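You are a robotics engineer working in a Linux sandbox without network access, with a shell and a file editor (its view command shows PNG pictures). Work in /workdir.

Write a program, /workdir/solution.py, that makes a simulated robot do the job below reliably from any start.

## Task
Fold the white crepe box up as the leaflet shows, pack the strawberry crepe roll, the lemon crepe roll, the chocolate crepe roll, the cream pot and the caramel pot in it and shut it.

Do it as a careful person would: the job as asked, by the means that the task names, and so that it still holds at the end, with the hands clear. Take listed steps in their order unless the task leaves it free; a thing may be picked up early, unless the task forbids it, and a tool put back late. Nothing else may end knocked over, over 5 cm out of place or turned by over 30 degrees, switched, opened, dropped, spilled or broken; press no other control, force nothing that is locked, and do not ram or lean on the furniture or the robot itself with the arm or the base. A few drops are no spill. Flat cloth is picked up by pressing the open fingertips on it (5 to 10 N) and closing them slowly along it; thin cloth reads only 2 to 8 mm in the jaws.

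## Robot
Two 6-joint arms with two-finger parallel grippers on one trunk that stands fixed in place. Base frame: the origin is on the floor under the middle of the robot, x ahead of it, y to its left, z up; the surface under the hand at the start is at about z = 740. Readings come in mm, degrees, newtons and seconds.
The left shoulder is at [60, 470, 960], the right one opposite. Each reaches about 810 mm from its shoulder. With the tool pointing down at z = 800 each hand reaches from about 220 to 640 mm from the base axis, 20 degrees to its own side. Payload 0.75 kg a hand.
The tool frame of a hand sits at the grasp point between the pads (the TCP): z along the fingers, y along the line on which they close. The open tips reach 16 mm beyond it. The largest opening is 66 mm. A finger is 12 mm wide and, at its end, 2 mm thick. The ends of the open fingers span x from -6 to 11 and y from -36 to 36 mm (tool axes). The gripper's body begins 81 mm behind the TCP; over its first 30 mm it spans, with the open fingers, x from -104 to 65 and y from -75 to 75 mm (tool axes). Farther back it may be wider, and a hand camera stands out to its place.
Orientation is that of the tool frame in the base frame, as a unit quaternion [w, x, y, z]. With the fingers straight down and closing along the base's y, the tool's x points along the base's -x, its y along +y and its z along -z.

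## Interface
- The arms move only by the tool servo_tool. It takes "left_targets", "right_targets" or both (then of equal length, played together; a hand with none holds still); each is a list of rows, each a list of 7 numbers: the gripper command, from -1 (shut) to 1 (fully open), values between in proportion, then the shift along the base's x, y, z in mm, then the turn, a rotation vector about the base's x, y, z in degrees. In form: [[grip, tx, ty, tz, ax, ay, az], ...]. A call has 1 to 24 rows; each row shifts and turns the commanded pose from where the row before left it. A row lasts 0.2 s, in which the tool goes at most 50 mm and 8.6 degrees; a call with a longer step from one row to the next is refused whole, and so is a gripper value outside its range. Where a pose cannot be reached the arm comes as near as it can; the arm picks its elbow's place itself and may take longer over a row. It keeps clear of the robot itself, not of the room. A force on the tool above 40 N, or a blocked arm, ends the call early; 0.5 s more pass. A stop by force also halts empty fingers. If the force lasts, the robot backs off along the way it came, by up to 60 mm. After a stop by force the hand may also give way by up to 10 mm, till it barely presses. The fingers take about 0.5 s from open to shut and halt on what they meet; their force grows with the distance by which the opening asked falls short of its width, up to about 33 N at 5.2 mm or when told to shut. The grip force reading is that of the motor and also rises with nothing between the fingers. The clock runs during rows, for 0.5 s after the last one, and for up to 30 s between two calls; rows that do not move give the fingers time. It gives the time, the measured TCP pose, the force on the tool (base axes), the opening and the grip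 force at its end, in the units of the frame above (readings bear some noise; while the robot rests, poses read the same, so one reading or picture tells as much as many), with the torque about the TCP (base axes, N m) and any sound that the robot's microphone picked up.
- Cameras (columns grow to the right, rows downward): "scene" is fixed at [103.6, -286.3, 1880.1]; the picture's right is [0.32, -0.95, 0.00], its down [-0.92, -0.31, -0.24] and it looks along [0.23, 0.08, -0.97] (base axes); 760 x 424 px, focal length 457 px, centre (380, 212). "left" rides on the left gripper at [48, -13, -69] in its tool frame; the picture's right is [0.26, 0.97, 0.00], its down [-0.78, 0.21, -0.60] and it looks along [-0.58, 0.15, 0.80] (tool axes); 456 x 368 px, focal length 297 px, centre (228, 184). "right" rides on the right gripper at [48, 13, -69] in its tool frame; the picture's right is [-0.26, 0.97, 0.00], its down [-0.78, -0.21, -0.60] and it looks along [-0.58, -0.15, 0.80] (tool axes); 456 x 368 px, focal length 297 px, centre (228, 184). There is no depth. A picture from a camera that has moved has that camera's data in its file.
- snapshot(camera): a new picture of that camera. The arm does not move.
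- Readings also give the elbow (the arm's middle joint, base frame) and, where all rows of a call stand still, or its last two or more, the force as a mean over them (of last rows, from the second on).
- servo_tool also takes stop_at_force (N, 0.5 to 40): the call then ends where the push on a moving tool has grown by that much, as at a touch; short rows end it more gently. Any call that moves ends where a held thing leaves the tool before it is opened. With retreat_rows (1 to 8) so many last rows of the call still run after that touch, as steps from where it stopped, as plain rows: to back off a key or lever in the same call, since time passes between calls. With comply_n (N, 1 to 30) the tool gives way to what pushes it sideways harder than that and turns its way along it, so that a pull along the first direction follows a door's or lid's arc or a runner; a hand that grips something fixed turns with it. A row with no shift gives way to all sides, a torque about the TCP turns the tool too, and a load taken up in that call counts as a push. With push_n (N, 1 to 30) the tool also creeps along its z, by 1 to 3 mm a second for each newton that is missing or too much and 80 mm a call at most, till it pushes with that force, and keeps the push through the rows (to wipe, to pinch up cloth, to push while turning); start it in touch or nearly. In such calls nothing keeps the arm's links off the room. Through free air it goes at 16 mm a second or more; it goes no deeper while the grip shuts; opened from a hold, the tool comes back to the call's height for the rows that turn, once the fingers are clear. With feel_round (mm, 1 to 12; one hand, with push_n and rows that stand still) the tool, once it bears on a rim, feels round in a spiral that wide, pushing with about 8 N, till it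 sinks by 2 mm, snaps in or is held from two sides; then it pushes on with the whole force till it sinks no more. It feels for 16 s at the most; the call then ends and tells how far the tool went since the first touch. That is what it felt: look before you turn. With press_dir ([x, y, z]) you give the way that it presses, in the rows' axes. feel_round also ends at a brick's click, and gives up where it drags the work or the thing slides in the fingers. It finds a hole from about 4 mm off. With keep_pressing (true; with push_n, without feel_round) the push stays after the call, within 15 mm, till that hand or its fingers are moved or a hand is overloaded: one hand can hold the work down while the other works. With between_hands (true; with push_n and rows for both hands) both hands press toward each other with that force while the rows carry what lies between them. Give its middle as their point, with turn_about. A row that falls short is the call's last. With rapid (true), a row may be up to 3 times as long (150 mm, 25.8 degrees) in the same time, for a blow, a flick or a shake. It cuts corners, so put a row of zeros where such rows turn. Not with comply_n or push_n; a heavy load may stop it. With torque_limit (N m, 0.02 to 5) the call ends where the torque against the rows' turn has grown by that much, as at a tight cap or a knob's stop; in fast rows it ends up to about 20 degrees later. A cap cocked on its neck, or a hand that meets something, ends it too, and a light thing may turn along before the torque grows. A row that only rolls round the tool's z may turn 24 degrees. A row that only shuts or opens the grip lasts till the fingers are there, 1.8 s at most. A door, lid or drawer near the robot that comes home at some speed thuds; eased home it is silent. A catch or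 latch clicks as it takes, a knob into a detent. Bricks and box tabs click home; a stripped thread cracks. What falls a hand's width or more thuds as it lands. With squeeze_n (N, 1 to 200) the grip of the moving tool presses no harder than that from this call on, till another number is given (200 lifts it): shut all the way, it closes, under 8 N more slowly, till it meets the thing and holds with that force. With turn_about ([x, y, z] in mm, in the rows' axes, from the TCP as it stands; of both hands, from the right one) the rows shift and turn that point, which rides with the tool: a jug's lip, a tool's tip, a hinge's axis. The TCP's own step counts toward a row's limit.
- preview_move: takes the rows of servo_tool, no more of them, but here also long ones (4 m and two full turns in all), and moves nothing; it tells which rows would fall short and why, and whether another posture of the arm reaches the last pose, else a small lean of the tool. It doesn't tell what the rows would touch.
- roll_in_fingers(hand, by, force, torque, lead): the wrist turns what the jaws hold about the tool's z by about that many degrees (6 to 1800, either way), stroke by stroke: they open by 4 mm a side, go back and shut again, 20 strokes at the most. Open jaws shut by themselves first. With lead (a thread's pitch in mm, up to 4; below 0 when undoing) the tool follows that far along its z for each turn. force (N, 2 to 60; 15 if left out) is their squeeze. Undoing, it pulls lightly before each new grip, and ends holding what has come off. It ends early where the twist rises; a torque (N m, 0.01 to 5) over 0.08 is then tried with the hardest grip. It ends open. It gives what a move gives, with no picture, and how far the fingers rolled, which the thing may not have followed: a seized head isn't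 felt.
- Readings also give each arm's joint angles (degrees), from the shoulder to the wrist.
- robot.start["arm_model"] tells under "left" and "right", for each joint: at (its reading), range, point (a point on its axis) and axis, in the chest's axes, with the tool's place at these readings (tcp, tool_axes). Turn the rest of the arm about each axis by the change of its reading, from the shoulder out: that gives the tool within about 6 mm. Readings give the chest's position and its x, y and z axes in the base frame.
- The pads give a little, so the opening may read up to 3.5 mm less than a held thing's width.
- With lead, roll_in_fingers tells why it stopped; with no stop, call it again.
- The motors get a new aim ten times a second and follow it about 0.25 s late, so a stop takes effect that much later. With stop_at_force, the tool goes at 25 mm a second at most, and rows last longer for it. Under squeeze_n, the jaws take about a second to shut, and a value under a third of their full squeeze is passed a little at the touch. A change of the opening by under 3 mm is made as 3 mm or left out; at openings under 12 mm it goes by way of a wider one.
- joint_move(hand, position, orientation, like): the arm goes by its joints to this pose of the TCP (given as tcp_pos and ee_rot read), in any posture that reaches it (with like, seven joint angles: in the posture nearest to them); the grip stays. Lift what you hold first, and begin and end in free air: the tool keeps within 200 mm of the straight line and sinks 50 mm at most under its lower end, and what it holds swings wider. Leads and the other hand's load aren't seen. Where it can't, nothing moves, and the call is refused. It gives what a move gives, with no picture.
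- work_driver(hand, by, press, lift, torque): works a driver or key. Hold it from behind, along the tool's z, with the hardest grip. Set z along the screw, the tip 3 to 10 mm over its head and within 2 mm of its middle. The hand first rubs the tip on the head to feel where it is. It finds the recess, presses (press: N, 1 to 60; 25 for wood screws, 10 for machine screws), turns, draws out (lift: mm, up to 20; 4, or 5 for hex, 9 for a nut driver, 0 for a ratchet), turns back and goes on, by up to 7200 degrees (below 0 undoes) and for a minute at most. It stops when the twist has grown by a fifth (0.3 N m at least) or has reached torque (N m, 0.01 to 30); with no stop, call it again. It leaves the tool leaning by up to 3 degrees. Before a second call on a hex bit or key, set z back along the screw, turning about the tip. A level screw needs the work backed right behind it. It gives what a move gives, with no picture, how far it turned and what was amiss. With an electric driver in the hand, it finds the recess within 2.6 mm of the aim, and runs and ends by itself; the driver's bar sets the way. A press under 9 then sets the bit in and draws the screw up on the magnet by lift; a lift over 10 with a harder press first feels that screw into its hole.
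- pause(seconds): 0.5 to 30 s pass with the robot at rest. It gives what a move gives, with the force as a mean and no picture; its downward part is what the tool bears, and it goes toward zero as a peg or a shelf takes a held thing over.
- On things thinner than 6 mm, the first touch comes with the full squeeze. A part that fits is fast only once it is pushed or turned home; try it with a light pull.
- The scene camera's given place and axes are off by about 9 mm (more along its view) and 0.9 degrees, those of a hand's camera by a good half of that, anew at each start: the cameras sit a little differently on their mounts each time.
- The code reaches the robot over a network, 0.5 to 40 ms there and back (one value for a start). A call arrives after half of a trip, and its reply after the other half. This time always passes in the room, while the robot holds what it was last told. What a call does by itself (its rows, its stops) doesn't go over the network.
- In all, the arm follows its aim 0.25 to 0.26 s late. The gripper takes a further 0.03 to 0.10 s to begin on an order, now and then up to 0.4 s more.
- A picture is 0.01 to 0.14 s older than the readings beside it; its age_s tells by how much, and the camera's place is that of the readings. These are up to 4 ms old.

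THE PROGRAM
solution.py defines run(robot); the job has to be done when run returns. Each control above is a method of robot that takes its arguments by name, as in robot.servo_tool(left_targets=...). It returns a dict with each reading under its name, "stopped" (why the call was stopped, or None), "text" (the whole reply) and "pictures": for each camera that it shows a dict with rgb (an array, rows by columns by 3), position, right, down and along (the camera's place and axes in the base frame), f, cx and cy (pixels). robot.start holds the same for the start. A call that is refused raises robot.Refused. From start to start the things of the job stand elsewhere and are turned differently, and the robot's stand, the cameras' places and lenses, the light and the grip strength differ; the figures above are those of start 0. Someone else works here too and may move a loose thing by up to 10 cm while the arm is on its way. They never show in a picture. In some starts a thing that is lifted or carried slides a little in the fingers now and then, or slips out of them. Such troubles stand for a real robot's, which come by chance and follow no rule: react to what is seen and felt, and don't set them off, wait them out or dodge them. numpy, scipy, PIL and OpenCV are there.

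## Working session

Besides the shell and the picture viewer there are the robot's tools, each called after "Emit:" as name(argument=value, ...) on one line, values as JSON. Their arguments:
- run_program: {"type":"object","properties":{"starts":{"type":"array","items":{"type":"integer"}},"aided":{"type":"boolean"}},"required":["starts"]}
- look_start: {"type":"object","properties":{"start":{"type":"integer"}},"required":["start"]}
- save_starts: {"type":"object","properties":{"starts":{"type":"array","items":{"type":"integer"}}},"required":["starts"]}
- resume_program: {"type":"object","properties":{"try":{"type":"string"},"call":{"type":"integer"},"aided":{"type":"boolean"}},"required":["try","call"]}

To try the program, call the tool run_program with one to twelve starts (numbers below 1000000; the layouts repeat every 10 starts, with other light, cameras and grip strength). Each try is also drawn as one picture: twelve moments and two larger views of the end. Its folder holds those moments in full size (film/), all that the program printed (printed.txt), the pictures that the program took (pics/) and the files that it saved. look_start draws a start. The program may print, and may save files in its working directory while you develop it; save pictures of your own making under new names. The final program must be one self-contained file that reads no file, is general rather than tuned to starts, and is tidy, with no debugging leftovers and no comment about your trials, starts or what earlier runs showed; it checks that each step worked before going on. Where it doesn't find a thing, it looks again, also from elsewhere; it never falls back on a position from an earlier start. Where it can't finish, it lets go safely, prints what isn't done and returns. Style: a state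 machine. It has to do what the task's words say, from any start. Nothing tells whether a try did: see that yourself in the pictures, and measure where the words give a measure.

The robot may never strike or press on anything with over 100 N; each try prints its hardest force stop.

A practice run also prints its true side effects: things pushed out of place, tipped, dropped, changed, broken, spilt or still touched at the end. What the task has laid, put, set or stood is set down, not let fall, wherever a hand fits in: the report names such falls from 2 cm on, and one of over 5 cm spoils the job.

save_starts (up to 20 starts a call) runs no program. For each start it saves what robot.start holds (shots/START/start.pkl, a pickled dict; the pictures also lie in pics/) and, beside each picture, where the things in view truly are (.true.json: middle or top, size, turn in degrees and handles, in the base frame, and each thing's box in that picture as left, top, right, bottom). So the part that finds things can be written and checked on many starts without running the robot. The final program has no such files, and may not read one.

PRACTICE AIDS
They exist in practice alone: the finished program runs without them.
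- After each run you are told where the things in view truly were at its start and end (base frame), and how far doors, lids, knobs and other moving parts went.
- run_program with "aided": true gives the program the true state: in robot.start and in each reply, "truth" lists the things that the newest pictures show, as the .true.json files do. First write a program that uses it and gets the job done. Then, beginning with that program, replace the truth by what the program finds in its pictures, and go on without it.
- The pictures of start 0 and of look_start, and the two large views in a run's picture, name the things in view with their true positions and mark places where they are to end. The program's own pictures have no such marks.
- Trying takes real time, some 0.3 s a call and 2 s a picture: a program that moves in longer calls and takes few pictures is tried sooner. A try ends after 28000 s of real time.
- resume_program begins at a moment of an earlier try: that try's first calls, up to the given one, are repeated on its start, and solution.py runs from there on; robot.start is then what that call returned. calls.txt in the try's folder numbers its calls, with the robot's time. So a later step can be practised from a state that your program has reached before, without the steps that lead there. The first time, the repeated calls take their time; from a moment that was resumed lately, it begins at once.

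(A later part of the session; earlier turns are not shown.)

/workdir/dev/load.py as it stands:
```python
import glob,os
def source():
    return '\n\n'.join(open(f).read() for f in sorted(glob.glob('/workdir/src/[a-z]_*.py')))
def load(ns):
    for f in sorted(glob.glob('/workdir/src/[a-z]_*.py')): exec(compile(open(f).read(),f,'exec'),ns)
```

```bash
cd /workdir; cat runs/129_start413/log.txt | cut -c1-230; cat tmp/fb.txt | paste - - | cut -c1-130
```

```text
[749 t1083] begin box [404.   0.   0.] [404.0, 0.0, 741.0] 180.0  front=90/90 rim=85/85 inner=94/94 flap=71/71 sN=89/89 feN=90/90 beN=80/80 wN=96/96 sF=88/nan feF=88/nan beF=88/nan wF=88/nan
[750 t1083] look s0.89 box [404.   -0.9  -0.7] [404.0, 0.0, 741.0] 180.0  front=90/90 rim=85/85 inner=94/94 flap=71/71 sN=89/89 feN=90/90 beN=80/80 wN=96/96 sF=88/nan feF=88/nan beF=88/nan wF=88/nan
[751 t1083] look s0.89 box [404.   -0.9  -0.7] [404.0, 0.0, 741.0] 180.0  front=90/90 rim=85/85 inner=94/94 flap=71/71 sN=89/89 feN=90/90 beN=80/80 wN=96/96 sF=88/nan feF=88/nan beF=88/nan wF=88/nan
== lid_up call 756 t 1091 cpu 3
[759 t1096] look s0.90 l0.87 box [404.4  -0.2  -0.7] [404.0, 0.0, 741.0] 180.0  front=91/90 rim=85/85 inner=94/94 flap=70/71 sN=87/89 feN=89/90 beN=81/80 wN=95/96 sF=88/89 feF=88/90 beF=87/83 wF=88/nan
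[765] rim l at [402.7  81.1 795.7] err [-2.6  2.  -0.4] F [-9.1  6.7 21.6] ex [  8.3 -10.  -28.1] op 0.0 back=0.0 lid=-0.0 flap=70.6 wN=96.1 wF=nan beN=80.1 beF=83.0
       box [404.0, 0.0, 741.0] 0 180.0 L [402.7  81.1 795.7] [-9.1  6.7 21.6] [  8.3 -10.  -28.1]
[768 t1105] look s0.90 r0.90 box [407.9   0.5  -0.8] [404.0, 0.0, 741.0] 180.0  front=92/90 rim=85/85 inner=94/94 flap=70/71 sN=87/89 feN=89/91 beN=81/80 wN=95/96 sF=89/89 feF=88/90 beF=86/83 wF=88/nan
[772] gripped r at [ 309.3 -293.1  764.2] err [ 0.3  0.1 -1.3] F [-4.2 -1.4  1.1] ex [1.2 0.3 4.3] op 2.3 back=0.0 lid=-0.0 flap=70.6 wN=94.8 wF=nan beN=80.1 beF=83.0
       box [404.0, 0.0, 741.0] 0 180.0 L [403.   80.8 795.6] [-4.1  5.  20.6] [  8.2  -9.8 -27.8]
[774] lifted 30 r at [ 309.  -259.6  848.5] err [-0.5  0.1 -0.5] F [-5.4 -6.  -0.4] ex [-1.  -1.   1.3] op 2.3 back=0.0 lid=13.4 flap=70.5 wN=94.9 wF=nan beN=80.1 beF=83.0
       box [404.0, 0.0, 741.0] 0 179.0 L [403.1  80.7 795.7] [-4.3  4.7 20.4] [  8.3  -9.9 -27.7]
[776] lifted 55 r at [ 310.7 -207.4  895.3] err [ 0.5 -1.1 -1.5] F [-4.8 -9.4 -2.6] ex [-0.6  0.1  2.4] op 2.3 back=0.0 lid=34.1 flap=70.5 wN=95.4 wF=nan beN=80.1 beF=83.0
       box [405.0, -1.0, 744.0] 1 180.0 L [403.7  81.3 795.8] [-5.   6.3 22. ] [  6.6  -8.2 -26.8]
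[778] lifted 74 r at [ 312.2 -157.4  915.8] err [ 1.3 -1.1 -0.5] F [ -7.  -12.2  -3. ] ex [1.2 3.1 2.7] op 2.3 back=0.0 lid=47.3 flap=70.5 wN=95.7 wF=nan beN=80.1 beF=83.0
       box [405.0, -1.0, 746.0] 3 180.0 L [404.6  81.8 795.8] [-6.5  5.7 20.9] [  7.8 -10.  -27.6]
[782] let go r at [ 314.2 -280.6  915.1] err [-1.2  1.6 -0. ] F [ 1.3  0.6 -4.4] ex [-1.5 -2.7  5.2] op 40.6 back=0.0 lid=13.1 flap=70.5 wN=93.8 wF=nan beN=80.1 beF=83.0
       box [405.0, -1.0, 741.0] 0 180.0 L [404.3  79.8 795.8] [-2.6  2.7 19.5] [  7.1  -8.3 -24.7]
[784 t1124] look s0.90 box [405.8  -1.3  -0.8] [405.0, -1.0, 741.0] 180.0  front=92/90 rim=85/85 inner=94/94 back=1/5 lid=18/13 flap=70/70 sN=87/89 feN=89/90 beN=81/81 wN=95/94 sF=89/89 feF=88/90 beF=86/84 wF=88/nan
== lid_up call 784 t 1124 cpu 4
== lid_over call 784 t 1124 cpu 4
[789] under r at [ 381.2 -346.3  784.1] err [-0.1 -1.2 -1. ] F [ 3.2 -0.4  2.7] ex [-1.7  0.3  1.3] op 0.0 back=4.9 lid=13.1 flap=70.5 wN=93.8 wF=nan beN=80.9 beF=83.8
       box [405.0, -1.0, 741.0] 0 179.0 L [404.6  79.2 795.9] [-3.6  1.6 18.7] [  6.8  -7.8 -24.1]
[791] half r at [ 383.8 -232.4  904.7] err [ 1.1 -2.2 -0.4] F [-6.1 -2.4  0.9] ex [-1.5  0.6 -2.3] op 0.0 back=4.9 lid=41.2 flap=70.4 wN=93.8 wF=89.1 beN=80.9 beF=83.8
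       box [405.0, -1.0, 741.0] 0 179.0 L [404.6  79.2 795.9] [-2.5  2.3 19.4] [  6.8  -7.8 -24.1]
[793] pushed 95 r at [ 386.8 -129.3  851.9] err [ 2.7 -3.5  1.3] F [-5.4 -5.8  3.1] ex [ 0.9  3.3 -6.3] op 0.0 back=25.8 lid=83.2 flap=70.4 wN=93.8 wF=89.1 beN=84.5 beF=83.8
       box [405.0, -1.0, 741.0] 0 179.0 L [404.7  79.1 795.9] [-2.8  1.4 19.9] [  6.8  -7.8 -24. ]
[795] half r at [ 405.5 -111.3  853.5] err [ 21.  -15.9   4.3] F [-3.1 -9.5  6. ] ex [-5.4  5.1 -6.4] op 0.0 back=39.6 lid=78.6 flap=70.4 wN=95.5 wF=93.2 beN=84.5 beF=83.8
       box [405.0, -1.0, 741.0] 0 179.0 L [404.7  79.2 795.9] [-3.2  2.  19.5] [  6.9  -7.9 -24.1]
[797] pushed 135 r at [392.4 -73.3 841.7] err [ 7.5 -4.7  2.6] F [-5.2 -6.7  2.5] ex [-3.   0.1 -5.2] op 0.0 back=50.7 lid=90.7 flap=70.3 wN=105.7 wF=99.8 beN=84.5 beF=83.8
       box [405.0, -1.0, 741.0] 0 179.0 L [404.7  79.2 795.9] [-1.7  1.3 19. ] [  6.9  -7.9 -24.1]
[799] half r at [391.7 -65.8 835.3] err [ 6.7 -4.3  1.8] F [-5.  -7.2  2.7] ex [-1.8  1.4 -7.1] op 0.0 back=52.5 lid=94.9 flap=70.3 wN=104.9 wF=99.8 beN=164.6 beF=83.8
       box [405.0, -1.0, 741.0] 0 179.0 L [404.7  79.1 795.9] [-2.   1.4 19.5] [  6.8  -7.8 -24. ]
[801] pushed 150 r at [391.  -60.9 829.3] err [ 6.  -4.   2.2] F [-5.3 -7.   3.5] ex [-4.2 -2.3 -3.6] op 0.0 back=53.1 lid=99.3 flap=70.3 wN=104.2 wF=99.8 beN=167.0 beF=83.8
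       box [405.0, -1.0, 741.0] 0 179.0 L [404.7  79.1 795.9] [-2.5  2.1 19.1] [  6.8  -7.8 -24. ]
[806] over l at [406.6  85.5 916.6] err [-0.3  0.7 -1.2] F [-6.6  6.1 -3.2] ex [-0.2  0.2  2.2] op 58.1 back=52.6 lid=100.2 flap=70.3 wN=104.0 wF=97.9 beN=167.4 beF=172.0
       box [404.0, 0.0, 741.0] 0 179.0 L [406.6  85.5 916.6] [-6.6  6.1 -3.2] [-0.2  0.2  2.2]
[808] on l at [406.9  83.7 845.8] err [ 0.  -1.1  3. ] F [-0.7 -1.   3.7] ex [ 3.6 -3.9 -7.3] op 57.7 back=45.7 lid=110.1 flap=71.5 wN=103.8 wF=99.2 beN=169.3 beF=172.0
       box [404.0, 0.0, 741.0] 0 179.0 L [406.9  83.7 845.8] [-0.7 -1.   3.7] [ 3.6 -3.9 -7.3]
[813] behind r at [ 389.4 -144.4  765.5] err [ 5.4 -7.   0.4] F [-5.6 -7.7  6.1] ex [-6.2 -2.4  4.1] op 61.6 back=42.0 lid=112.9 flap=81.6 wN=103.8 wF=99.2 beN=169.6 beF=172.0
       box [407.0, 9.0, 741.0] 0 179.0 L [409.4  86.8 844. ] [-0.2  1.5  4. ] [ 1.3 -2.8 -4.7]
[816] braced r at [ 389.5 -144.8  764.4] err [ 5.5 -8.4  1.3] F [-10.4 -12.   24.8] ex [ -1.6   3.2 -15.9] op 60.8 back=40.2 lid=114.3 flap=80.1 wN=103.8 wF=99.2 beN=169.7 beF=172.0
       box [407.0, 10.0, 741.0] 0 179.0 L [409.2  86.7 843.7] [0.6 1.1 3.3] [ 0.9 -2.2 -3.9]
[818] flap 80 l at [408.4  77.7 838.4] err [1.6 0.1 1.1] F [ 9.3 -5.6 -3. ] ex [ 2.1 -4.3 -4.2] op 47.6 back=37.7 lid=115.1 flap=81.7 wN=102.5 wF=99.2 beN=169.5 beF=172.0
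       box [407.0, 10.0, 741.0] 0 179.0 L [408.4  77.7 838.4] [ 9.3 -5.6 -3. ] [ 2.1 -4.3 -4.2]
[820] flap 116 l at [405.7  64.9 841. ] err [-1.  -3.5  4.2] F [ 2.4 -0.3  3.7] ex [ 0.7 -3.2  4. ] op 32.0 back=35.5 lid=114.5 flap=84.4 wN=102.2 wF=99.2 beN=168.8 beF=172.0
       box [407.0, 10.0, 741.0] 0 179.0 L [405.7  64.9 841. ] [ 2.4 -0.3  3.7] [ 0.7 -3.2  4. ]
[822] down l at [404.5  69.1 813.3] err [-2.2 -4.1  3.5] F [1.8 0.  2.4] ex [ 0.4 -2.2 -0.7] op 32.4 back=34.5 lid=119.5 flap=92.4 wN=102.2 wF=99.2 beN=171.0 beF=172.0
       box [407.0, 10.0, 741.0] 0 179.0 L [404.5  69.1 813.3] [1.8 0.  2.4] [ 0.4 -2.2 -0.7]
[824] released l at [408.3  88.9 818.1] err [1.3 1.1 2.3] F [-6.7  7.8  1.1] ex [-0.9  0.3 -1.7] op 53.0 back=33.2 lid=116.4 flap=83.7 wN=101.0 wF=99.2 beN=169.6 beF=172.0
       box [408.0, 9.0, 741.0] 0 179.0 L [408.3  88.9 818.1] [-6.7  7.8  1.1] [-0.9  0.3 -1.7]
[826] pressed l at [407.2  94.5 796.8] err [ 0.2  2.2 -0.3] F [ 5.3 -5.  -1.8] ex [ 3.3 -4.1 -6.8] op 56.2 back=33.5 lid=116.1 flap=87.1 wN=100.6 wF=99.2 beN=170.0 beF=172.0
       box [408.0, 9.0, 741.0] 0 179.0 L [407.2  94.5 796.8] [ 5.3 -5.  -1.8] [ 3.3 -4.1 -6.8]
[828] home l at [406.6  96.4 789.1] err [-0.4  4.1 -0.9] F [ 1.6 -1.8  3.9] ex [ 2.8 -3.8 -6.2] op 56.2 back=33.5 lid=116.0 flap=85.2 wN=100.6 wF=99.2 beN=170.0 beF=172.0
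       box [408.0, 9.0, 741.0] 0 179.0 L [406.6  96.4 789.1] [ 1.6 -1.8  3.9] [ 2.8 -3.8 -6.2]
[830] off l at [408.7  93.8 840.5] err [1.7 1.6 0.5] F [ 2.5 -3.  -5. ] ex [ 3.5 -4.6 -3.6] op 56.2 back=30.7 lid=81.8 flap=85.2 wN=96.5 wF=99.2 beN=103.5 beF=111.2
       box [407.0, 12.0, 741.0] 0 179.0 L [408.7  93.8 840.5] [ 2.5 -3.  -5. ] [ 3.5 -4.6 -3.6]
[836 t1192] look s0.89 l0.89 box [408.6  18.2  -2.7] [407.0, 19.0, 741.0] 177.0  front=91/90 rim=85/85 inner=94/94 back=29/31 lid=75/76 flap=68/72 sN=87/89 feN=89/90 beN=80/102 wN=96/96 sF=89/89 feF=88/90 beF=86/111 wF=88/99
ASSIST beN 80 102.4
TROUBLE 836 lid_over
[836 t1192]  box [408.6  18.2  -2.7] [407.0, 19.0, 741.0] 177.0  front=91/90 rim=85/85 inner=94/94 back=29/31 lid=75/76 flap=68/72 sN=87/89 feN=89/90 beN=80/102 wN=96/96 sF=89/89 feF=88/90 beF=86/111 wF=88/99
Setback in lid_over: the lid has not stayed shut
== recover call 836 t 1192 cpu 7
[842 t1204] look s0.89 l0.88 box [408.5  18.   -2.9] [407.0, 19.0, 741.0] 177.0  front=91/90 rim=85/85 inner=94/94 back=29/31 lid=75/76 flap=68/72 sN=86/89 feN=89/90 beN=80/102 wN=97/96 sF=89/89 feF=88/90 beF=86/111 wF=88/99
ASSIST beN 80 102.4
The box is folded, packed and shut.
[843 t1204] END box [408.5  18.   -2.9] [407.0, 19.0, 741.0] 177.0  front=91/90 rim=85/85 inner=94/94 back=29/31 lid=75/76 flap=68/72 sN=86/89 feN=89/90 beN=80/102 wN=97/96 sF=89/89 feF=88/90 beF=86/111 wF=88/99
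ITEMS [('strawberry', [458.0, 48.0, 753.0], 0), ('lemon', [402.0, 48.0, 753.0], 0), ('chocolate', [353.0, 47.0, 753.0], 0), ('cream', [431.0, -52.0, 753.0], 0), ('caramel', [369.0, -36.0, 753.0], 0)]
127_start415 0 [420.   -3.9 -21.1] 0.83 3s	127_start415 1 [419.9   3.9 201.1] 0.81 3s
127_start410 0 [407.7 136.2  -0.8] 0.99 3s	127_start410 1 [ 407.7 -136.2  180.8] 0.99 3s
127_start411 0 [486.1 -38.4   1.6] 0.91 4s	127_start411 1 [486.1  38.4 178.4] 0.91 4s
127_start412 0 [443.9 -20.3 182.3] 0.97 3s	127_start412 1 [443.9  20.   -2.2] 0.98 3s
127_start413 0 [459.1 100.5   5.4] 0.86 4s	127_start413 1 [ 459.1 -100.5  174.6] 0.86 4s
127_start414 0 [479.   62.9   5.3] 0.99 3s	127_start414 1 [479.  -62.9 174.7] 0.99 3s
127_start416 0 [444.4  25.9  -5.6] 0.98 3s	127_start416 1 [444.4 -25.9 185.6] 0.98 3s
127_start417 0 [381.1 131.8   2.7] 0.97 3s	127_start417 1 [ 381.1 -131.8  177.3] 0.97 3s
127_start418 0 [347.5 129.5 -17.4] 0.99 3s	127_start418 1 [ 347.5 -129.5  197.4] 0.99 3s
127_start419 0 [363.5  69.4 -27.8] 0.80 3s	127_start419 1 [363.5 -69.4 207.8] 0.79 3s
127_start526 0 [446.2  29.6  -5. ] 0.91 3s	127_start526 1 [446.4 -29.8 184.9] 0.91 3s
127_start535 0 [411.3  -6.5 -22.6] 0.96 4s	127_start535 1 [411.3   6.5 202.5] 0.96 3s
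125_start300 0 [398.6 154.1  -2.5] 0.99 3s	125_start300 1 [ 398.7 -154.1  182.5] 0.99 3s
125_start301 0 [481.7 -15.8   3.2] 0.99 3s	125_start301 1 [481.8  15.9 176.8] 0.99 3s
125_start302 0 [427.9 -53.7 182.1] 0.97 3s	125_start302 1 [427.9  53.7  -2.1] 0.97 3s
125_start303 0 [431.4 108.6   6.7] 0.97 3s	125_start303 1 [ 431.4 -108.6  173.3] 0.97 3s
125_start304 0 [435.   89.5   6.7] 0.71 3s	125_start304 1 [434.6 -92.8 173.4] 0.70 3s
Traceback (most recent call last):	  File "/workdir/tmp/fb.py", line 10, in <module>
  File "/workdir/tmp/fb.py", line 6, in load	    j=json.load(open(f[:-4]+'.json')); j=dict(j.get('camera',j)); j['rgb']=np.asarray
                ~~~~^^^^^^^^^^^^^^^^	FileNotFoundError: [Errno 2] No such file or directory: 'runs/125_start305/pics/003_scene.jso
```

```bash
cd /workdir && cat src/j_job.py && cat src/h_lid.py && cat dev/build.py
```

```text
# --------------------------------------------------------------------------------------- job

STATES = {'survey': 'find the flat box',
          'make_room': 'clear the table round it',
          'far_side': 'raise the far side wall',
          'near_side': 'raise the near side wall',
          'inner_wall': 'crease the inner wall',
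          'ears': 'turn the four ears in',
          'front_wall': 'raise the front wall and latch the inner wall over the ears',
          'lid_edges': "fold the lid's wings and flap",
          'packing': 'pack the three rolls and the two pots',
          'lid_up': 'raise the lid',
          'lid_over': 'shut the lid and tuck its flap in'}


class Job(Closer):
    """The state machine.  Each state does one piece of work, checks it and names the next state."""

    clicks = 0          # the clicks that were heard before the front wall went up
    interrupted = None  # the state to go back to after a recovery

    def survey(self):
        self.choose_rests()
        self.park()
        scene = self.find_blank()
        if cos(self.box.pose[5]) < 0:
            self.robot.mirror()
            self.choose_rests()
            scene = self.find_blank()
        if cos(self.box.pose[5]) < 0:
            raise Trouble('the pictures do not agree on which way the flat box lies')
        self.box.pose[5] = wrap(self.box.pose[5])
        self.calibrate(scene)
        return 'make_room'

    def make_room(self):
        self.clear_way(list(WORK_POSES))
        return 'far_side'

    def raise_wall(self, name, pose, along, bend, seconds, enough):
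        """Take a wall one stage further up.  Gives whether it stands."""
        if self.box[name] < enough:
            self.shift_box(pose, 22 if self.box[name] > 5 else 14)
            if self.box[name] < 27:
                self.pinch(self.left, name, along)
            else:
                self.crease(self.left, name, along, bend, seconds)
        return self.box[name] >= enough

    def far_side(self):
        return 'near_side' if self.raise_wall(('side', FAR), 'far', -72, 141, 20, 72) else 'far_side'

    def near_side(self):
        return 'inner_wall' if self.raise_wall(('side', NEAR), 'near', 72, 142, 20, 72) else 'near_side'

    def inner_wall(self):
        return 'ears' if self.raise_wall('inner', 'near', -18, 140, 2, 55) else 'inner_wall'

    def ears(self):
        for side in (NEAR, FAR):
            if min(self.box[name, side] for name in ('front ear', 'back ear')) < 65:
                self.shift_box('front')
                self.fold_ears(side)
                return 'ears'
        return 'front_wall'

    def front_wall(self):
        if self.box['front'] < 80:
            self.clicks = self.robot.clicks
        if self.robot.clicks == self.clicks:
            self.shift_box('front')
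            pin = self.hold_base()
            if self.box['front'] < 80:
                self.roll_front(pin)
            self.fork(pin)
            self.seat_tabs(self.clicks)
        tabs = self.robot.clicks - self.clicks
        if tabs:
            self.box = self.box.folded(LATCHED).folded(dict.fromkeys(product(('side', 'front ear'), (NEAR, FAR)), 89))
            self.unsure = [] if tabs > 1 else [[LATCHED] + FRONT_STATES[1:]]
        self.inspect()
        if not tabs or self.box['front'] < 80:
            raise Trouble('the front wall has not latched')
        return 'lid_edges'

    def lid_edges(self):
        for name, along, bend, enough in ((('wing', NEAR), -30, 170, 87), (('wing', FAR), 20, 170, 87), ('flap', 0, 125, 55)):
            if self.box[name] < enough:
                self.shift_box('lid', 22 if self.box['wing', NEAR] > 5 else 14)
                self.park(self.left)
                if self.box[name] < 30:
                    self.pinch(self.right, name, along)
                else:
                    self.hem(self.right, name, along, bend)
                return 'lid_edges'
        return 'packing'

    def packing(self):
        self.take_stock()
        for item in self.items:
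            if not self.in_box(item):
                self.pack(item)
                return 'packing'
        return 'lid_up'

    def lid_up(self):
        if self.lid_bend() > 11:
            return 'lid_over'
        self.shift_box('lid', 22)
        self.hold_rim()
        self.lift_lid()
        self.park(self.right)
        self.look()
        return 'lid_up'

    def lid_over(self):
        if self.lid_bend() < 138:
            if self.at_rest(self.left):
                self.hold_rim()
            self.push_lid()
        if self.lid_bend() < 172:
            self.tuck_flap()
            self.park()
            self.robot.wait(5)
            self.box = self.box.folded(SHUT)
            self.inspect()
        if self.lid_bend() < 172:
            raise Trouble('the lid has not stayed shut')
        return 'done'

    def recover(self):
        self.let_go()
        if self.interrupted != 'survey':
            self.inspect()
        return self.interrupted

    def give_up(self, state):
        with suppress(Trouble):
            self.let_go()
            self.park()
        first = list(STATES).index(self.interrupted if state == 'recover' else state)
        print('Not done:', '; '.join(list(STATES.values())[first:]) + '.')

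    def run(self, state='survey'):
        visits, troubles = Counter(), Counter()
        while state != 'done':
            if visits[state] >= 40 or troubles[state] >= 7:
                return self.give_up(state)
            visits[state] += 1
            self.setbacks = troubles[state]
            try:
                state = self.step(state)
            except (Trouble, self.robot.link.Refused) as trouble:
                print(f'Setback in {state}: {trouble}')
                troubles[state] += 1
                if state != 'recover':
                    state, self.interrupted = 'recover', state
        print('The box is folded, packed and shut.')

    def step(self, state):  # dev
        return getattr(self, state)()  # dev
# --------------------------------------------------------------------------------------- lid

LID_HINGE, LID_LENGTH = -159.8, 202.8
SHUT = {'back': 88, 'lid': 93, 'flap': 86}
LID_STATES = [{'back': back, 'lid': lid} for back in (*range(4, 85, 5), 88) for lid in range(2, 96, 7) if abs(back - lid) < 40]


def share(total, lever):
    """How the back wall's and the lid's creases share a bend, under a push this far up the lid."""
    lids = np.linspace(0, 90, 181)
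    backs = np.minimum(90, (1 + 53.3 * cos(lids) / lever) * (lids + 21.4) - 21.4)
    backs = np.minimum(backs, 2.5 * lids)
    lid = np.interp(total, backs + lids, lids)
    return {'back': total - lid, 'lid': lid}


class Closer(Folder):
    """Raising and shutting the lid."""

    def lid_bend(self):
        """How far the lid has come round from lying flat; 180 is shut."""
        return self.box['back'] + self.box['lid']

    def hold_rim(self):
        """Pin the box down by the top of its front wall, with the left hand out of the lid's way."""
        arm, at = self.left, partial(self.over_rim, self.left, 0)
        self.robot.swing({arm: at(50, 60)})
        self.look(arm)
        self.robot.move({arm: [at(0, 25), at(0, 12)]}, speed=15)
        self.robot.settle(arm)
        miss = self.bear_down(arm, at(0, -2), most=26)
        self.note(arm, [], 'rim')
        if abs(miss) > 10:
            raise Trouble('the finger has missed the front wall')

    def lift_lid(self, total=74):
        """Take the lid up by a wing, so that it stays clear of the table."""
        robot, arm, wing = self.robot, self.right, ('wing', NEAR)

        def at(angle, back=0.0, grip=None):
            box = self.box.folded(share(angle, 135))
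            hinge, ahead = box.hinge(wing), box.hinge('lid').out
            axes = tool_axes(-hinge.out * cos(35) - ahead * sin(35), -hinge.up)
            return way(hinge.origin + ahead * 35 + hinge.out * 24 - axes[:, 2] * back, axes, grip=grip)

        start = self.lid_bend()
        robot.swing({arm: at(start, 80, 40)})
        self.look(arm)
        robot.move({arm: at(start, 0, 40)}, speed=15)
        robot.settle(arm)
        robot.move({arm: at(start, grip=0)}, hold=5, squeeze_n=8)
        self.note(arm, LID, 'gripped')
        self.unsure = [[{'back': back, 'lid': lid} for back in range(0, 25, 3) for lid in range(0, 19, 3)]]
        for a, b in ((start, 30), (30, 55), (55, total)):
            robot.move({arm: [at(angle) for angle in np.linspace(a, b, 7)[1:]]}, holding=True)
            self.note(arm, LID, 'lifted %d' % b)
        kept = {name: lasting(bend) for name, bend in share(total, 135).items()}
        rest = sum(kept.values())
        robot.move({arm: [at(angle) for angle in np.linspace(total, rest, 12)[1:]]}, holding=True)
        robot.move({arm: at(rest, grip=40)}, hold=1, squeeze_n=200)
        robot.move({arm: at(rest, 80)})
        self.box = self.box.folded(kept)
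        self.note(arm, LID, 'let go')

    def push_lid(self, total=150):
        """Push the lid over from behind, low down so that the back wall leads and the wings go in."""
        robot, arm = self.robot, self.right
        start = self.lid_bend()

        def at(angle, off=0.0):
            lever = np.interp(angle, (50, 65, 80, 95), (188, 135, 90, 60))
            box = self.box.folded(share(angle, lever) if angle > start else {})
            axes = box.axes @ leaning(arm, 0, np.interp(angle, (90, 150), (55, 40)), EY)
            return way(box.point('lid', -20, LID_HINGE - lever, -CARD / 2 - 1 - off), axes, grip=0)

        under = at(start, 18)
        outside = shifted(under, 20 * EZ - 70 * self.box.axes[:, 1])
        robot.swing({arm: shifted(outside, 110 * EZ)})
        robot.move({arm: [outside, under]}, speed=18)
        robot.settle(arm)
        self.note(arm, LID, 'under')
        self.unsure = [LID_STATES]
        for a, b in ((start + 5, max(start + 10, 95)), (max(start + 10, 95), 135), (135, total)):
            robot.move({arm: [at(angle) for angle in np.linspace(a, b, 9)]}, speed=12)
            self.note(arm, LID, 'pushed %d' % b)
        self.box['back'], self.box['lid'] = 90, total - 90

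    def brace_back(self):
        """Stand one right fingertip on the table, with the other behind the top of the back wall."""
        robot, arm, box = self.robot, self.right, self.box
        axes = box.axes @ leaning(arm, 0, 45, EY)
        at = lambda off, height: way(box.at(-20, -113.5 - off, 45 + height), axes, finger_tip(1, 62), 62)
        if self.at_rest(arm):
            robot.swing({arm: at(60, 110)})
        now = arm.aimed()
        robot.move({arm: [shifted(now, -45 * now.R[:, 2]), at(30, 60), at(16, 9)]}, speed=18)
        robot.settle(arm)
        robot.move({arm: [at(15, 3), at(1, 2)]}, speed=3)
        self.note(arm, LID, 'behind')
        self.bear_down(arm, at(0, 0), most=24)
        self.note(arm, LID, 'braced')

    def tuck_flap(self):
        """With one left finger on the lid and one on its flap, steer the flap in behind the front wall."""
        robot, arm = self.robot, self.left
        ahead = self.box.axes[:, 1]

        def at(total, flap, radius, height=0.0, push=ZERO):
            box = self.box.folded({'back': 87, 'lid': total - 87, 'flap': flap})
            top = box.point('lid', 0, LID_HINGE - 175, -CARD / 2)
            face = box.point('flap', 0, LID_HINGE - LID_LENGTH - radius, -CARD / 2)
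            closing, opening = unit(face - top), norm(face - top)
            return way(top + EZ * height, tool_axes(-EZ + closing * closing[2], closing), finger_tip(-1, opening), opening, push)

        start = np.clip(self.box['flap'], 42, 60) - 12
        self.unsure = [LID_STATES, between('flap', 10, 88)]
        over, now = shifted(at(163, start, 34, 110), 40 * ahead), arm.aimed()
        if self.at_rest(arm):
            robot.swing({arm: over})
        else:
            robot.move({arm: [shifted(now, 10 * EZ), shifted(now, 70 * ahead + 40 * EZ), over]})
        robot.move({arm: at(163, start, 34, 75)})
        robot.settle(arm)
        self.note(arm, LID, 'over')
        robot.move({arm: at(163, start, 34)}, speed=10)
        self.note(arm, LID, 'on')
        self.brace_back()
        for a, b in ((start, 80), (80, 116)):
            robot.move({arm: [at(163, flap, np.interp(flap, (start, 116), (34, 28)), push=-ahead * max(0, flap - 60) / 14)
                              for flap in np.linspace(a, b, 7)[1:]]}, speed=4, spin=3)
            self.note(arm, LID, 'flap %d' % b)
        robot.move({arm: [at(total, 114, 28, push=-3.5 * ahead) for total in np.linspace(163, 171.5, 5)[1:]]}, speed=5)
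        self.note(arm, LID, 'down')
        robot.move({arm: [at(171.5, flap, 28) for flap in np.linspace(114, 45, 8)[1:]]}, speed=5)
        self.note(arm, LID, 'released')
        robot.move({arm: [at(total, 25, 30, push=-4 * EZ) for total in (173, 176, 178)]}, speed=5)
        self.note(arm, LID, 'pressed')
        robot.move({arm: at(180, 25, 30, push=-8 * EZ)}, speed=2.5, hold=2)
        self.note(arm, LID, 'home')
        self.rise(arm, self.right, by=50)
        self.note(arm, LID, 'off')


LID = ['back', 'lid', 'flap', ('wing', NEAR), ('wing', FAR)]  # dev
import sys,re,dis,builtins,types; sys.path.insert(0,'/workdir/dev')
import load
lines=[l for l in load.source().split('\n') if not l.endswith('# dev') and not l.strip().startswith('self.note(')]
s='\n'.join(lines).replace('self.step(state)','getattr(self, state)()')
s=s.replace("def run(self, state='survey'):\n        visits, troubles = Counter(), Counter()","def run(self):\n        state, visits, troubles = 'survey', Counter(), Counter()")
s=re.sub(r'\n{4,}','\n\n\n',s.rstrip()+'\n\n\ndef run(robot):\n    Job(robot).run()\n')
open('/workdir/tmp/final.py','w').write(s)
ns={}; code=compile(s,'final','exec'); exec(code,ns)
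def walk(c):
    yield c
    for k in c.co_consts:
        if isinstance(k,types.CodeType): yield from walk(k)
for c in walk(code):
    for i in dis.get_instructions(c):
        if i.opname=='LOAD_GLOBAL' and i.argval not in ns and not hasattr(builtins,i.argval): print('UNDEFINED',i.argval,c.co_name)
names=set(re.findall(r'def (\w+)',s))|{k for k in ns if not k.startswith('__')}
print('unused:',[n for n in names if len(re.findall(r'\b%s\b'%n,s))<2 and not n.startswith('__')])
print(len(s.split('\n')),'lines; longest',max(map(len,s.split('\n'))),'; over 130:',sum(len(l)>130 for l in s.split('\n')))
```

```bash
cd /workdir && python3 dev/build.py && cp tmp/final.py solution.py && ls -d tries/* 2>/dev/null | tail -3; ls | head -30; for f in $(grep -l "let go" */*/printed.txt */printed.txt 2>/dev/null | xargs ls -t | head -14); do echo $f; grep -E "^ *[0-9.]* *(gripped|lifted 74|let go|under|pushed 95|pushed 135)|(gripped|lifted 74|let go|pushed 95|pushed 135).*back" $f | cut -c1-210 | head -6; done
```

```text
unused: []
2145 lines; longest 130 ; over 130: 0
dev
old
pics
runs
shots
solution.py
src
start0
tmp
solution.py
        under = at(start, 18)
runs
tmp
old
dev
shots
src
pics
start0grep: runs: Is a directory
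grep: tmp: Is a directory
grep: old: Is a directory
grep: dev: Is a directory
grep: shots: Is a directory
grep: src: Is a directory
grep: pics: Is a directory
grep: start0: Is a directory
```

```bash
cd /workdir && ls -t runs | head -5; for f in $(grep -l "let go" runs/*/printed.txt | xargs ls -t | head -16); do echo $f; grep -E "(lifted 74|let go|pushed 95|pushed 135).*back" $f | cut -c1-200 | head -4; done; ls runs/$(ls -t runs | head -1)
```

```text
129_start413
128_start415
128_start413
127_start413
127_start417
solution.py
runs
tmp
old
dev
shots
src
pics
start0
calls.txt
film
film.png
log.txt
look_0750.jpg
look_0750.pkl
look_0751.jpg
look_0751.pkl
look_0759.jpg
look_0759.pkl
look_0768.jpg
look_0768.pkl
look_0784.jpg
look_0784.pkl
look_0836.jpg
look_0836.pkl
look_0842.jpg
look_0842.pkl
pics
printed.txt
solution.py
st_756.pkl
st_784.pkl
st_836.pklgrep: runs: Is a directory
grep: tmp: Is a directory
grep: old: Is a directory
grep: dev: Is a directory
grep: shots: Is a directory
grep: src: Is a directory
grep: pics: Is a directory
grep: start0: Is a directory
```

```bash
cd /workdir && head -c 2500 runs/129_start413/log.txt; echo; echo ------; for f in $(grep -l "let go" runs/*/log.txt 2>/dev/null | xargs -r ls -t | head -14); do echo $f; grep -E "(lifted 74|let go|pushed 95|pushed 135).*back" $f | cut -c1-220 | head -4; done
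```

```text
[749 t1083] begin box [404.   0.   0.] [404.0, 0.0, 741.0] 180.0  front=90/90 rim=85/85 inner=94/94 flap=71/71 sN=89/89 feN=90/90 beN=80/80 wN=96/96 sF=88/nan feF=88/nan beF=88/nan wF=88/nan
[750 t1083] look s0.89 box [404.   -0.9  -0.7] [404.0, 0.0, 741.0] 180.0  front=90/90 rim=85/85 inner=94/94 flap=71/71 sN=89/89 feN=90/90 beN=80/80 wN=96/96 sF=88/nan feF=88/nan beF=88/nan wF=88/nan
[751 t1083] look s0.89 box [404.   -0.9  -0.7] [404.0, 0.0, 741.0] 180.0  front=90/90 rim=85/85 inner=94/94 flap=71/71 sN=89/89 feN=90/90 beN=80/80 wN=96/96 sF=88/nan feF=88/nan beF=88/nan wF=88/nan
== lid_up call 756 t 1091 cpu 3
[759 t1096] look s0.90 l0.87 box [404.4  -0.2  -0.7] [404.0, 0.0, 741.0] 180.0  front=91/90 rim=85/85 inner=94/94 flap=70/71 sN=87/89 feN=89/90 beN=81/80 wN=95/96 sF=88/89 feF=88/90 beF=87/83 wF=88/nan
[765] rim l at [402.7  81.1 795.7] err [-2.6  2.  -0.4] F [-9.1  6.7 21.6] ex [  8.3 -10.  -28.1] op 0.0 back=0.0 lid=-0.0 flap=70.6 wN=96.1 wF=nan beN=80.1 beF=83.0
       box [404.0, 0.0, 741.0] 0 180.0 L [402.7  81.1 795.7] [-9.1  6.7 21.6] [  8.3 -10.  -28.1]
[768 t1105] look s0.90 r0.90 box [407.9   0.5  -0.8] [404.0, 0.0, 741.0] 180.0  front=92/90 rim=85/85 inner=94/94 flap=70/71 sN=87/89 feN=89/91 beN=81/80 wN=95/96 sF=89/89 feF=88/90 beF=86/83 wF=88/nan
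[772] gripped r at [ 309.3 -293.1  764.2] err [ 0.3  0.1 -1.3] F [-4.2 -1.4  1.1] ex [1.2 0.3 4.3] op 2.3 back=0.0 lid=-0.0 flap=70.6 wN=94.8 wF=nan beN=80.1 beF=83.0
       box [404.0, 0.0, 741.0] 0 180.0 L [403.   80.8 795.6] [-4.1  5.  20.6] [  8.2  -9.8 -27.8]
[774] lifted 30 r at [ 309.  -259.6  848.5] err [-0.5  0.1 -0.5] F [-5.4 -6.  -0.4] ex [-1.  -1.   1.3] op 2.3 back=0.0 lid=13.4 flap=70.5 wN=94.9 wF=nan beN=80.1 beF=83.0
       box [404.0, 0.0, 741.0] 0 179.0 L [403.1  80.7 795.7] [-4.3  4.7 20.4] [  8.3  -9.9 -27.7]
[776] lifted 55 r at [ 310.7 -207.4  895.3] err [ 0.5 -1.1 -1.5] F [-4.8 -9.4 -2.6] ex [-0.6  0.1  2.4] op 2.3 back=0.0 lid=34.1 flap=70.5 wN=95.4 wF=nan beN=80.1 beF=83.0
       box [405.0, -1.0, 744.0] 1 180.0 L [403.7  81.3 795.8] [-5.   6.3 22. ] [  6.6  -8.2 -26.8]
[778] lifted 74 r at [ 312.2 -157.4  915.8] err [ 1.3 -1.1 -0.5] F [ -7.  -12.2  -3. ] ex [1.2 3.1 2.7] op 2.3 back=0.0 lid=47.3 flap=70.5 wN=95.7 wF=nan beN=80.1 beF=83.0
       box [405.0, -1.0, 746.0] 3 180.0 L [404.6  81.8 795.8] [-6.5  5.7 20.9] [  7.8 -10.  -27.6]
[782] let go r at [ 314.2 -280.6  915.1] err [-1.2  1.6 -0. ] F [ 1.3  0.6 -4.4] ex [-1.5 -2.7  5.2] op 40.6 back=0.0 lid=13.1 flap=70
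------
runs/129_start413/log.txt
[778] lifted 74 r at [ 312.2 -157.4  915.8] err [ 1.3 -1.1 -0.5] F [ -7.  -12.2  -3. ] ex [1.2 3.1 2.7] op 2.3 back=0.0 lid=47.3 flap=70.5 wN=95.7 wF=nan beN=80.1 beF=83.0
[782] let go r at [ 314.2 -280.6  915.1] err [-1.2  1.6 -0. ] F [ 1.3  0.6 -4.4] ex [-1.5 -2.7  5.2] op 40.6 back=0.0 lid=13.1 flap=70.5 wN=93.8 wF=nan beN=80.1 beF=83.0
[793] pushed 95 r at [ 386.8 -129.3  851.9] err [ 2.7 -3.5  1.3] F [-5.4 -5.8  3.1] ex [ 0.9  3.3 -6.3] op 0.0 back=25.8 lid=83.2 flap=70.4 wN=93.8 wF=89.1 beN=84.5 beF=83.8
[797] pushed 135 r at [392.4 -73.3 841.7] err [ 7.5 -4.7  2.6] F [-5.2 -6.7  2.5] ex [-3.   0.1 -5.2] op 0.0 back=50.7 lid=90.7 flap=70.3 wN=105.7 wF=99.8 beN=84.5 beF=83.8
runs/119_start48/log.txt
[924] lifted 74 r at [ 305.1 -147.1  916.7] err [-0.3  1.6  0.5] F [-6.3 -9.9  0.2] ex [-0.7 -1.7  1.1] op 2.6 back=0.0 lid=16.8 flap=67.3 wN=91.5 wF=95.5
[927] let go r at [ 306.6 -274.9  916.5] err [ 1.3 -0.5  1. ] F [ 0.4  0.4 -5.4] ex [-1.6 -0.4 -0. ] op 40.6 back=0.0 lid=2.2 flap=67.3 wN=90.7 wF=95.5
[935] pushed 95 r at [ 387.8 -120.4  852.9] err [ 1.6 -1.4  2.2] F [-4.3 -5.   3.6] ex [-3.  -2.  -4.6] op 0.0 back=74.7 lid=14.0 flap=67.0 wN=90.7 wF=95.4
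[936] pushed 135 r at [392.9 -67.1 842.3] err [ 6.3 -5.3  3.1] F [-4.5 -7.   1.8] ex [  3.4   8.1 -11.2] op 0.0 back=90.5 lid=36.6 flap=67.0 wN=90.7 wF=95.4
runs/119_start41/log.txt
[860] lifted 74 r at [ 308.2 -156.4  918.2] err [-0.8 -1.3  1.9] F [-7.3 -9.4  1. ] ex [0.2 0.7 6.5] op 2.5 back=0.0 lid=23.6 flap=66.1 wN=95.3 wF=97.2
[863] let go r at [ 313.2 -281.6  916.9] err [ 0.7 -0.6  1.7] F [ 1.  -0.3 -5.1] ex [-0.3  1.  -7.4] op 40.6 back=0.0 lid=5.2 flap=66.1 wN=94.2 wF=97.2
[871] pushed 95 r at [ 384.4 -125.8  851.6] err [ 2. -2.  1.] F [-5.6 -4.6  2.2] ex [ 1.4  3.  -4.1] op 0.0 back=68.6 lid=21.5 flap=65.7 wN=94.2 wF=97.1
[872] pushed 135 r at [385.7 -68.8 839.2] err [ 2.7 -2.2  0.1] F [-6.  -8.3  3.8] ex [-1.3 -0.2 -0.2] op 0.0 back=90.5 lid=38.9 flap=65.7 wN=94.2 wF=97.1
runs/119_start36/log.txt
[823] lifted 74 r at [ 307.7 -154.3  917.7] err [-3.1  3.2  1.5] F [ -7.9 -11.    0.3] ex [ 0.7 -1.9 -2.7] op 2.5 back=0.0 lid=20.5 flap=65.1 wN=93.9 wF=97.6
[826] let go r at [ 314.2 -283.2  917.3] err [0.  0.  1.9] F [-0.7 -0.4 -5.3] ex [-0.3 -0.  -2.7] op 40.5 back=0.0 lid=3.7 flap=65.1 wN=92.4 wF=97.6
[834] pushed 95 r at [ 386.5 -128.5  851.9] err [ 2.8 -2.5  1.2] F [-6.1 -5.   2.6] ex [ 0.5  2.2 -1. ] op 0.0 back=71.3 lid=17.1 flap=64.7 wN=92.4 wF=97.6
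[835] pushed 135 r at [386.9 -74.5 842. ] err [ 3.3 -5.8  2.9] F [-5.3 -6.5  2.9] ex [-3.1 -1.2  1.4] op 0.0 back=90.5 lid=35.2 flap=64.7 wN=92.4 wF=97.6
runs/119_start44/log.txt
[842] lifted 74 r at [ 308.5 -159.8  918.1] err [0.1 0.3 1.8] F [-5.8 -9.8 -1.2] ex [ 2.2  3.1 -2.3] op 2.5 back=0.0 lid=24.0 flap=65.6 wN=92.0 wF=88.6
[845] let go r at [ 307.5 -284.9  915.9] err [-2.6  1.   0.5] F [ 1.1  1.9 -5.3] ex [ 2.6  0.6 -2.7] op 40.3 back=0.0 lid=6.2 flap=65.6 wN=90.7 wF=88.6
[853] pushed 95 r at [ 385.5 -127.9  853.7] err [ 3.2 -0.1  3.1] F [-5.9 -4.5  3.4] ex [-1.   0.1 -5.4] op 0.0 back=69.5 lid=23.0 flap=65.3 wN=90.7 wF=88.6
[854] pushed 135 r at [384.  -72.3 840.9] err [ 1.2 -1.6  1.8] F [-6.3 -6.4  2.8] ex [ 0.3  1.7 -9.4] op 0.0 back=90.5 lid=39.3 flap=65.3 wN=90.7 wF=88.6
runs/119_start45/log.txt
[811] lifted 74 r at [ 307.4 -158.1  918.5] err [-0.7  0.6  2.2] F [ -6.4 -10.8  -0.9] ex [-0.9 -2.3 -3.4] op 2.4 back=0.0 lid=28.2 flap=65.0 wN=89.6 wF=94.2
[814] let go r at [ 305.6 -284.3  917.7] err [-0.6  0.2  2.2] F [-1.   0.  -4.8] ex [ 0.8  0.3 -1.5] op 40.2 back=0.0 lid=7.2 flap=65.0 wN=88.5 wF=94.2
[822] pushed 95 r at [ 388.3 -128.   852.9] err [ 4.6 -1.1  2.3] F [-6.  -4.9  4. ] ex [-2.4 -1.  -0.1] op 0.0 back=66.1 lid=26.1 flap=64.7 wN=88.5 wF=94.2
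[823] pushed 135 r at [386.8 -70.3 841.1] err [ 2.9 -0.6  1.9] F [-7.5 -7.5  3.2] ex [-0.2  1.2 -7.4] op 0.0 back=90.5 lid=38.7 flap=64.7 wN=88.5 wF=94.2
runs/119_start47/log.txt
[812] lifted 74 r at [ 313.  -146.9  919.1] err [ 0.6 -1.1  2.8] F [-5.1 -9.1 -0.5] ex [-0.1  0.4 -0.7] op 2.4 back=0.0 lid=19.4 flap=66.8 wN=94.8 wF=95.5
[815] let go r at [ 315.8 -273.4  916.9] err [-1.8 -1.9  1.7] F [ 1.8  0.8 -4.6] ex [0.6 0.8 0.8] op 40.2 back=0.0 lid=3.8 flap=66.8 wN=93.8 wF=95.5
[823] pushed 95 r at [ 392.8 -113.9  853. ] err [ 4.3 -0.8  2.4] F [-5.2 -5.1  3. ] ex [-4.8 -3.9  0.8] op 0.0 back=71.8 lid=18.2 flap=66.5 wN=93.8 wF=95.5
[824] pushed 135 r at [394.4 -58.  841.1] err [ 6.4 -2.1  1.9] F [-5.6 -7.2  2.9] ex [-9.4 -9.6  3.7] op 0.0 back=90.5 lid=39.1 flap=66.5 wN=93.8 wF=95.5
runs/119_start30/log.txt
[781] lifted 74 r at [ 303.7 -163.6  917.9] err [-2.1  1.7  1.6] F [ -6.4 -10.6  -0.8] ex [1.4 0.4 0.2] op 2.5 back=0.0 lid=20.3 flap=65.3 wN=91.9 wF=92.1
[784] let go r at [ 307.7 -289.8  917.3] err [2.2 1.1 1.8] F [-0.2  0.9 -4.3] ex [-1.  -0.3 -4.4] op 40.4 back=0.0 lid=3.6 flap=65.3 wN=90.3 wF=92.1
[792] pushed 95 r at [ 384.  -131.7  851.7] err [ 2.8 -0.4  1.1] F [-5.  -5.9  2.2] ex [-1.  -0.  -2.3] op 0.0 back=72.7 lid=17.0 flap=65.0 wN=90.3 wF=92.0
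[793] pushed 135 r at [387.2 -78.6 840.1] err [ 6.  -4.5  1. ] F [-6.2 -8.2  2. ] ex [-0.1  3.4 -6.3] op 0.0 back=90.5 lid=37.1 flap=65.0 wN=90.3 wF=92.0
runs/119_start49/log.txt
[763] lifted 74 r at [ 305.7 -161.3  917.1] err [-1.5  0.6  0.9] F [ -6.4 -11.   -1. ] ex [0.4 0.  5.8] op 2.5 back=0.0 lid=30.1 flap=68.0 wN=99.0 wF=96.4
[766] let go r at [ 315.5 -286.2  916.8] err [-1.2  1.7  2.4] F [ 0.3  0.9 -5.8] ex [ 4.   1.2 -2.5] op 40.6 back=0.0 lid=8.0 flap=68.0 wN=98.2 wF=96.4
[774] pushed 95 r at [ 380.3 -132.8  851. ] err [ 1.3 -1.1  0.3] F [-5.7 -5.   2.8] ex [-2.1 -1.2 -1.4] op 0.0 back=66.3 lid=27.4 flap=67.6 wN=98.2 wF=96.3
[775] pushed 135 r at [382.1 -77.3 839.4] err [ 2.8 -2.9  0.2] F [-5.9 -8.4  2.8] ex [-2.7 -1.  -8.1] op 0.0 back=90.5 lid=40.6 flap=67.6 wN=98.2 wF=96.3
runs/119_start24/log.txt
[786] lifted 74 r at [ 311.6 -160.4  917.6] err [-0.3 -1.8  1.4] F [ -5.5 -11.1  -1. ] ex [-0.1  0.6  4.2] op 2.4 back=0.0 lid=27.3 flap=65.3 wN=92.1 wF=101.8
[789] let go r at [ 312.1 -284.8  917.2] err [-0.8 -0.4  1.8] F [ 0.5  1.2 -4.8] ex [ 3.8  2.9 -6.2] op 40.4 back=0.0 lid=6.9 flap=65.3 wN=91.5 wF=101.8
[796] pushed 95 r at [ 390.  -129.2  852.8] err [ 4.  -1.4  2.2] F [-6.1 -5.2  3. ] ex [-4.5 -3.4  2.6] op 0.0 back=68.5 lid=24.9 flap=65.0 wN=91.5 wF=101.7
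[797] pushed 135 r at [390.8 -74.  840.2] err [ 3.8 -3.5  1.1] F [-6.5 -7.4  3.1] ex [-1.6  0.5 -6. ] op 0.0 back=90.5 lid=39.9 flap=65.0 wN=91.5 wF=101.7
runs/119_start43/log.txt
[774] lifted 74 r at [ 312.7 -153.6  919. ] err [0.4 0.8 2.8] F [ -7.3 -11.   -1.1] ex [ 0.2  0.3 -0.5] op 2.4 back=0.0 lid=22.8 flap=68.5 wN=95.6 wF=96.4
[777] let go r at [ 322.2 -280.5  916.8] err [ 1.1 -0.3  1.7] F [ 0.8  0.  -4.9] ex [ 2.2  2.7 -9.4] op 40.5 back=0.0 lid=5.2 flap=68.5 wN=95.6 wF=96.4
[785] pushed 95 r at [ 388.6 -125.9  851.1] err [ 2.6 -2.   0.5] F [-6.7 -5.5  3.3] ex [-1.8 -0.1 -4.4] op 0.0 back=70.5 lid=19.2 flap=68.1 wN=95.6 wF=96.3
[786] pushed 135 r at [388.7 -69.9 838.9] err [ 3.6 -3.2 -0.3] F [-6.8 -8.3  2.9] ex [-5.  -3.6 -7.3] op 0.0 back=90.5 lid=40.0 flap=68.1 wN=95.6 wF=96.3
runs/119_start42/log.txt
[740] lifted 74 r at [ 311.8 -153.7  918.1] err [ 0.2 -0.8  1.8] F [ -6.6 -10.9  -0.1] ex [-0.2  0.4  3.2] op 2.3 back=0.0 lid=24.0 flap=65.1 wN=90.0 wF=95.9
[743] let go r at [ 313.  -279.4  916.8] err [ 0.6 -0.8  1.3] F [-0.6  0.8 -5.2] ex [ 1.7  2.  -3.6] op 40.4 back=0.0 lid=5.2 flap=65.1 wN=89.5 wF=95.9
[751] pushed 95 r at [ 388.7 -122.1  851.7] err [ 2.2 -3.   1.1] F [-6.3 -5.9  3.4] ex [ 3.3  5.7 -8. ] op 0.0 back=69.1 lid=21.1 flap=64.6 wN=89.5 wF=95.8
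[752] pushed 135 r at [389.6 -65.4 839.4] err [ 3.9 -3.5  0.3] F [-6.6 -8.1  2.6] ex [-1.5  0.8 -7.1] op 0.0 back=90.5 lid=39.1 flap=64.6 wN=89.5 wF=95.8
runs/110_start5/log.txt
[811] lifted 74 r at [ 284.6 -151.1  919. ] err [ 1.6 -0.2  2.7] F [ -4.9 -11.4   1.1] ex [-1.2 -1.6 -8.4] op 2.6 back=0.0 lid=18.0 flap=64.5 wN=91.7 wF=93.4
[814] let go r at [ 279.  -276.2  917.5] err [-1.5  0.4  2.2] F [ 0.3  0.6 -4.5] ex [ 1.  -0.5  1.7] op 40.3 back=0.0 lid=2.6 flap=64.5 wN=91.1 wF=93.4
[822] pushed 95 r at [ 361.5 -124.1  848.6] err [ 1.8 -2.  -2. ] F [-5.4 -5.6  3.2] ex [-4. -3. -1.] op 0.0 back=73.2 lid=14.5 flap=64.3 wN=91.1 wF=93.3
[823] pushed 135 r at [367.2 -67.2 837.9] err [ 5.3 -2.3 -1.2] F [-6.1 -8.4  2.7] ex [-0.4  1.8  1.4] op 0.0 back=90.5 lid=41.1 flap=64.3 wN=91.1 wF=93.3
runs/110_start30/log.txt
[804] lifted 74 r at [ 303.  -161.   917.1] err [-2.2  0.3  0.8] F [ -7.8 -11.3  -1. ] ex [ 0.6 -0.1  4.4] op 2.5 back=0.0 lid=20.3 flap=61.2 wN=93.7 wF=94.1
[807] let go r at [ 305.6 -285.6  916.1] err [1.  1.5 0.7] F [ 0.6  0.8 -5.2] ex [-0.6 -0.3 -6.4] op 40.5 back=0.0 lid=3.8 flap=61.2 wN=92.7 wF=94.1
[815] pushed 95 r at [ 382.  -135.8  852.2] err [ 2.  -1.5  1.5] F [-5.7 -5.5  2.3] ex [-3.8 -2.4 -4.3] op 0.0 back=69.9 lid=17.2 flap=61.0 wN=92.7 wF=94.0
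[816] pushed 135 r at [385.1 -80.1 840.2] err [ 4.8 -3.1  1.1] F [-4.8 -7.3  2.3] ex [-4.5 -2.8 -4.9] op 0.0 back=90.5 lid=34.8 flap=61.0 wN=92.6 wF=94.0
```

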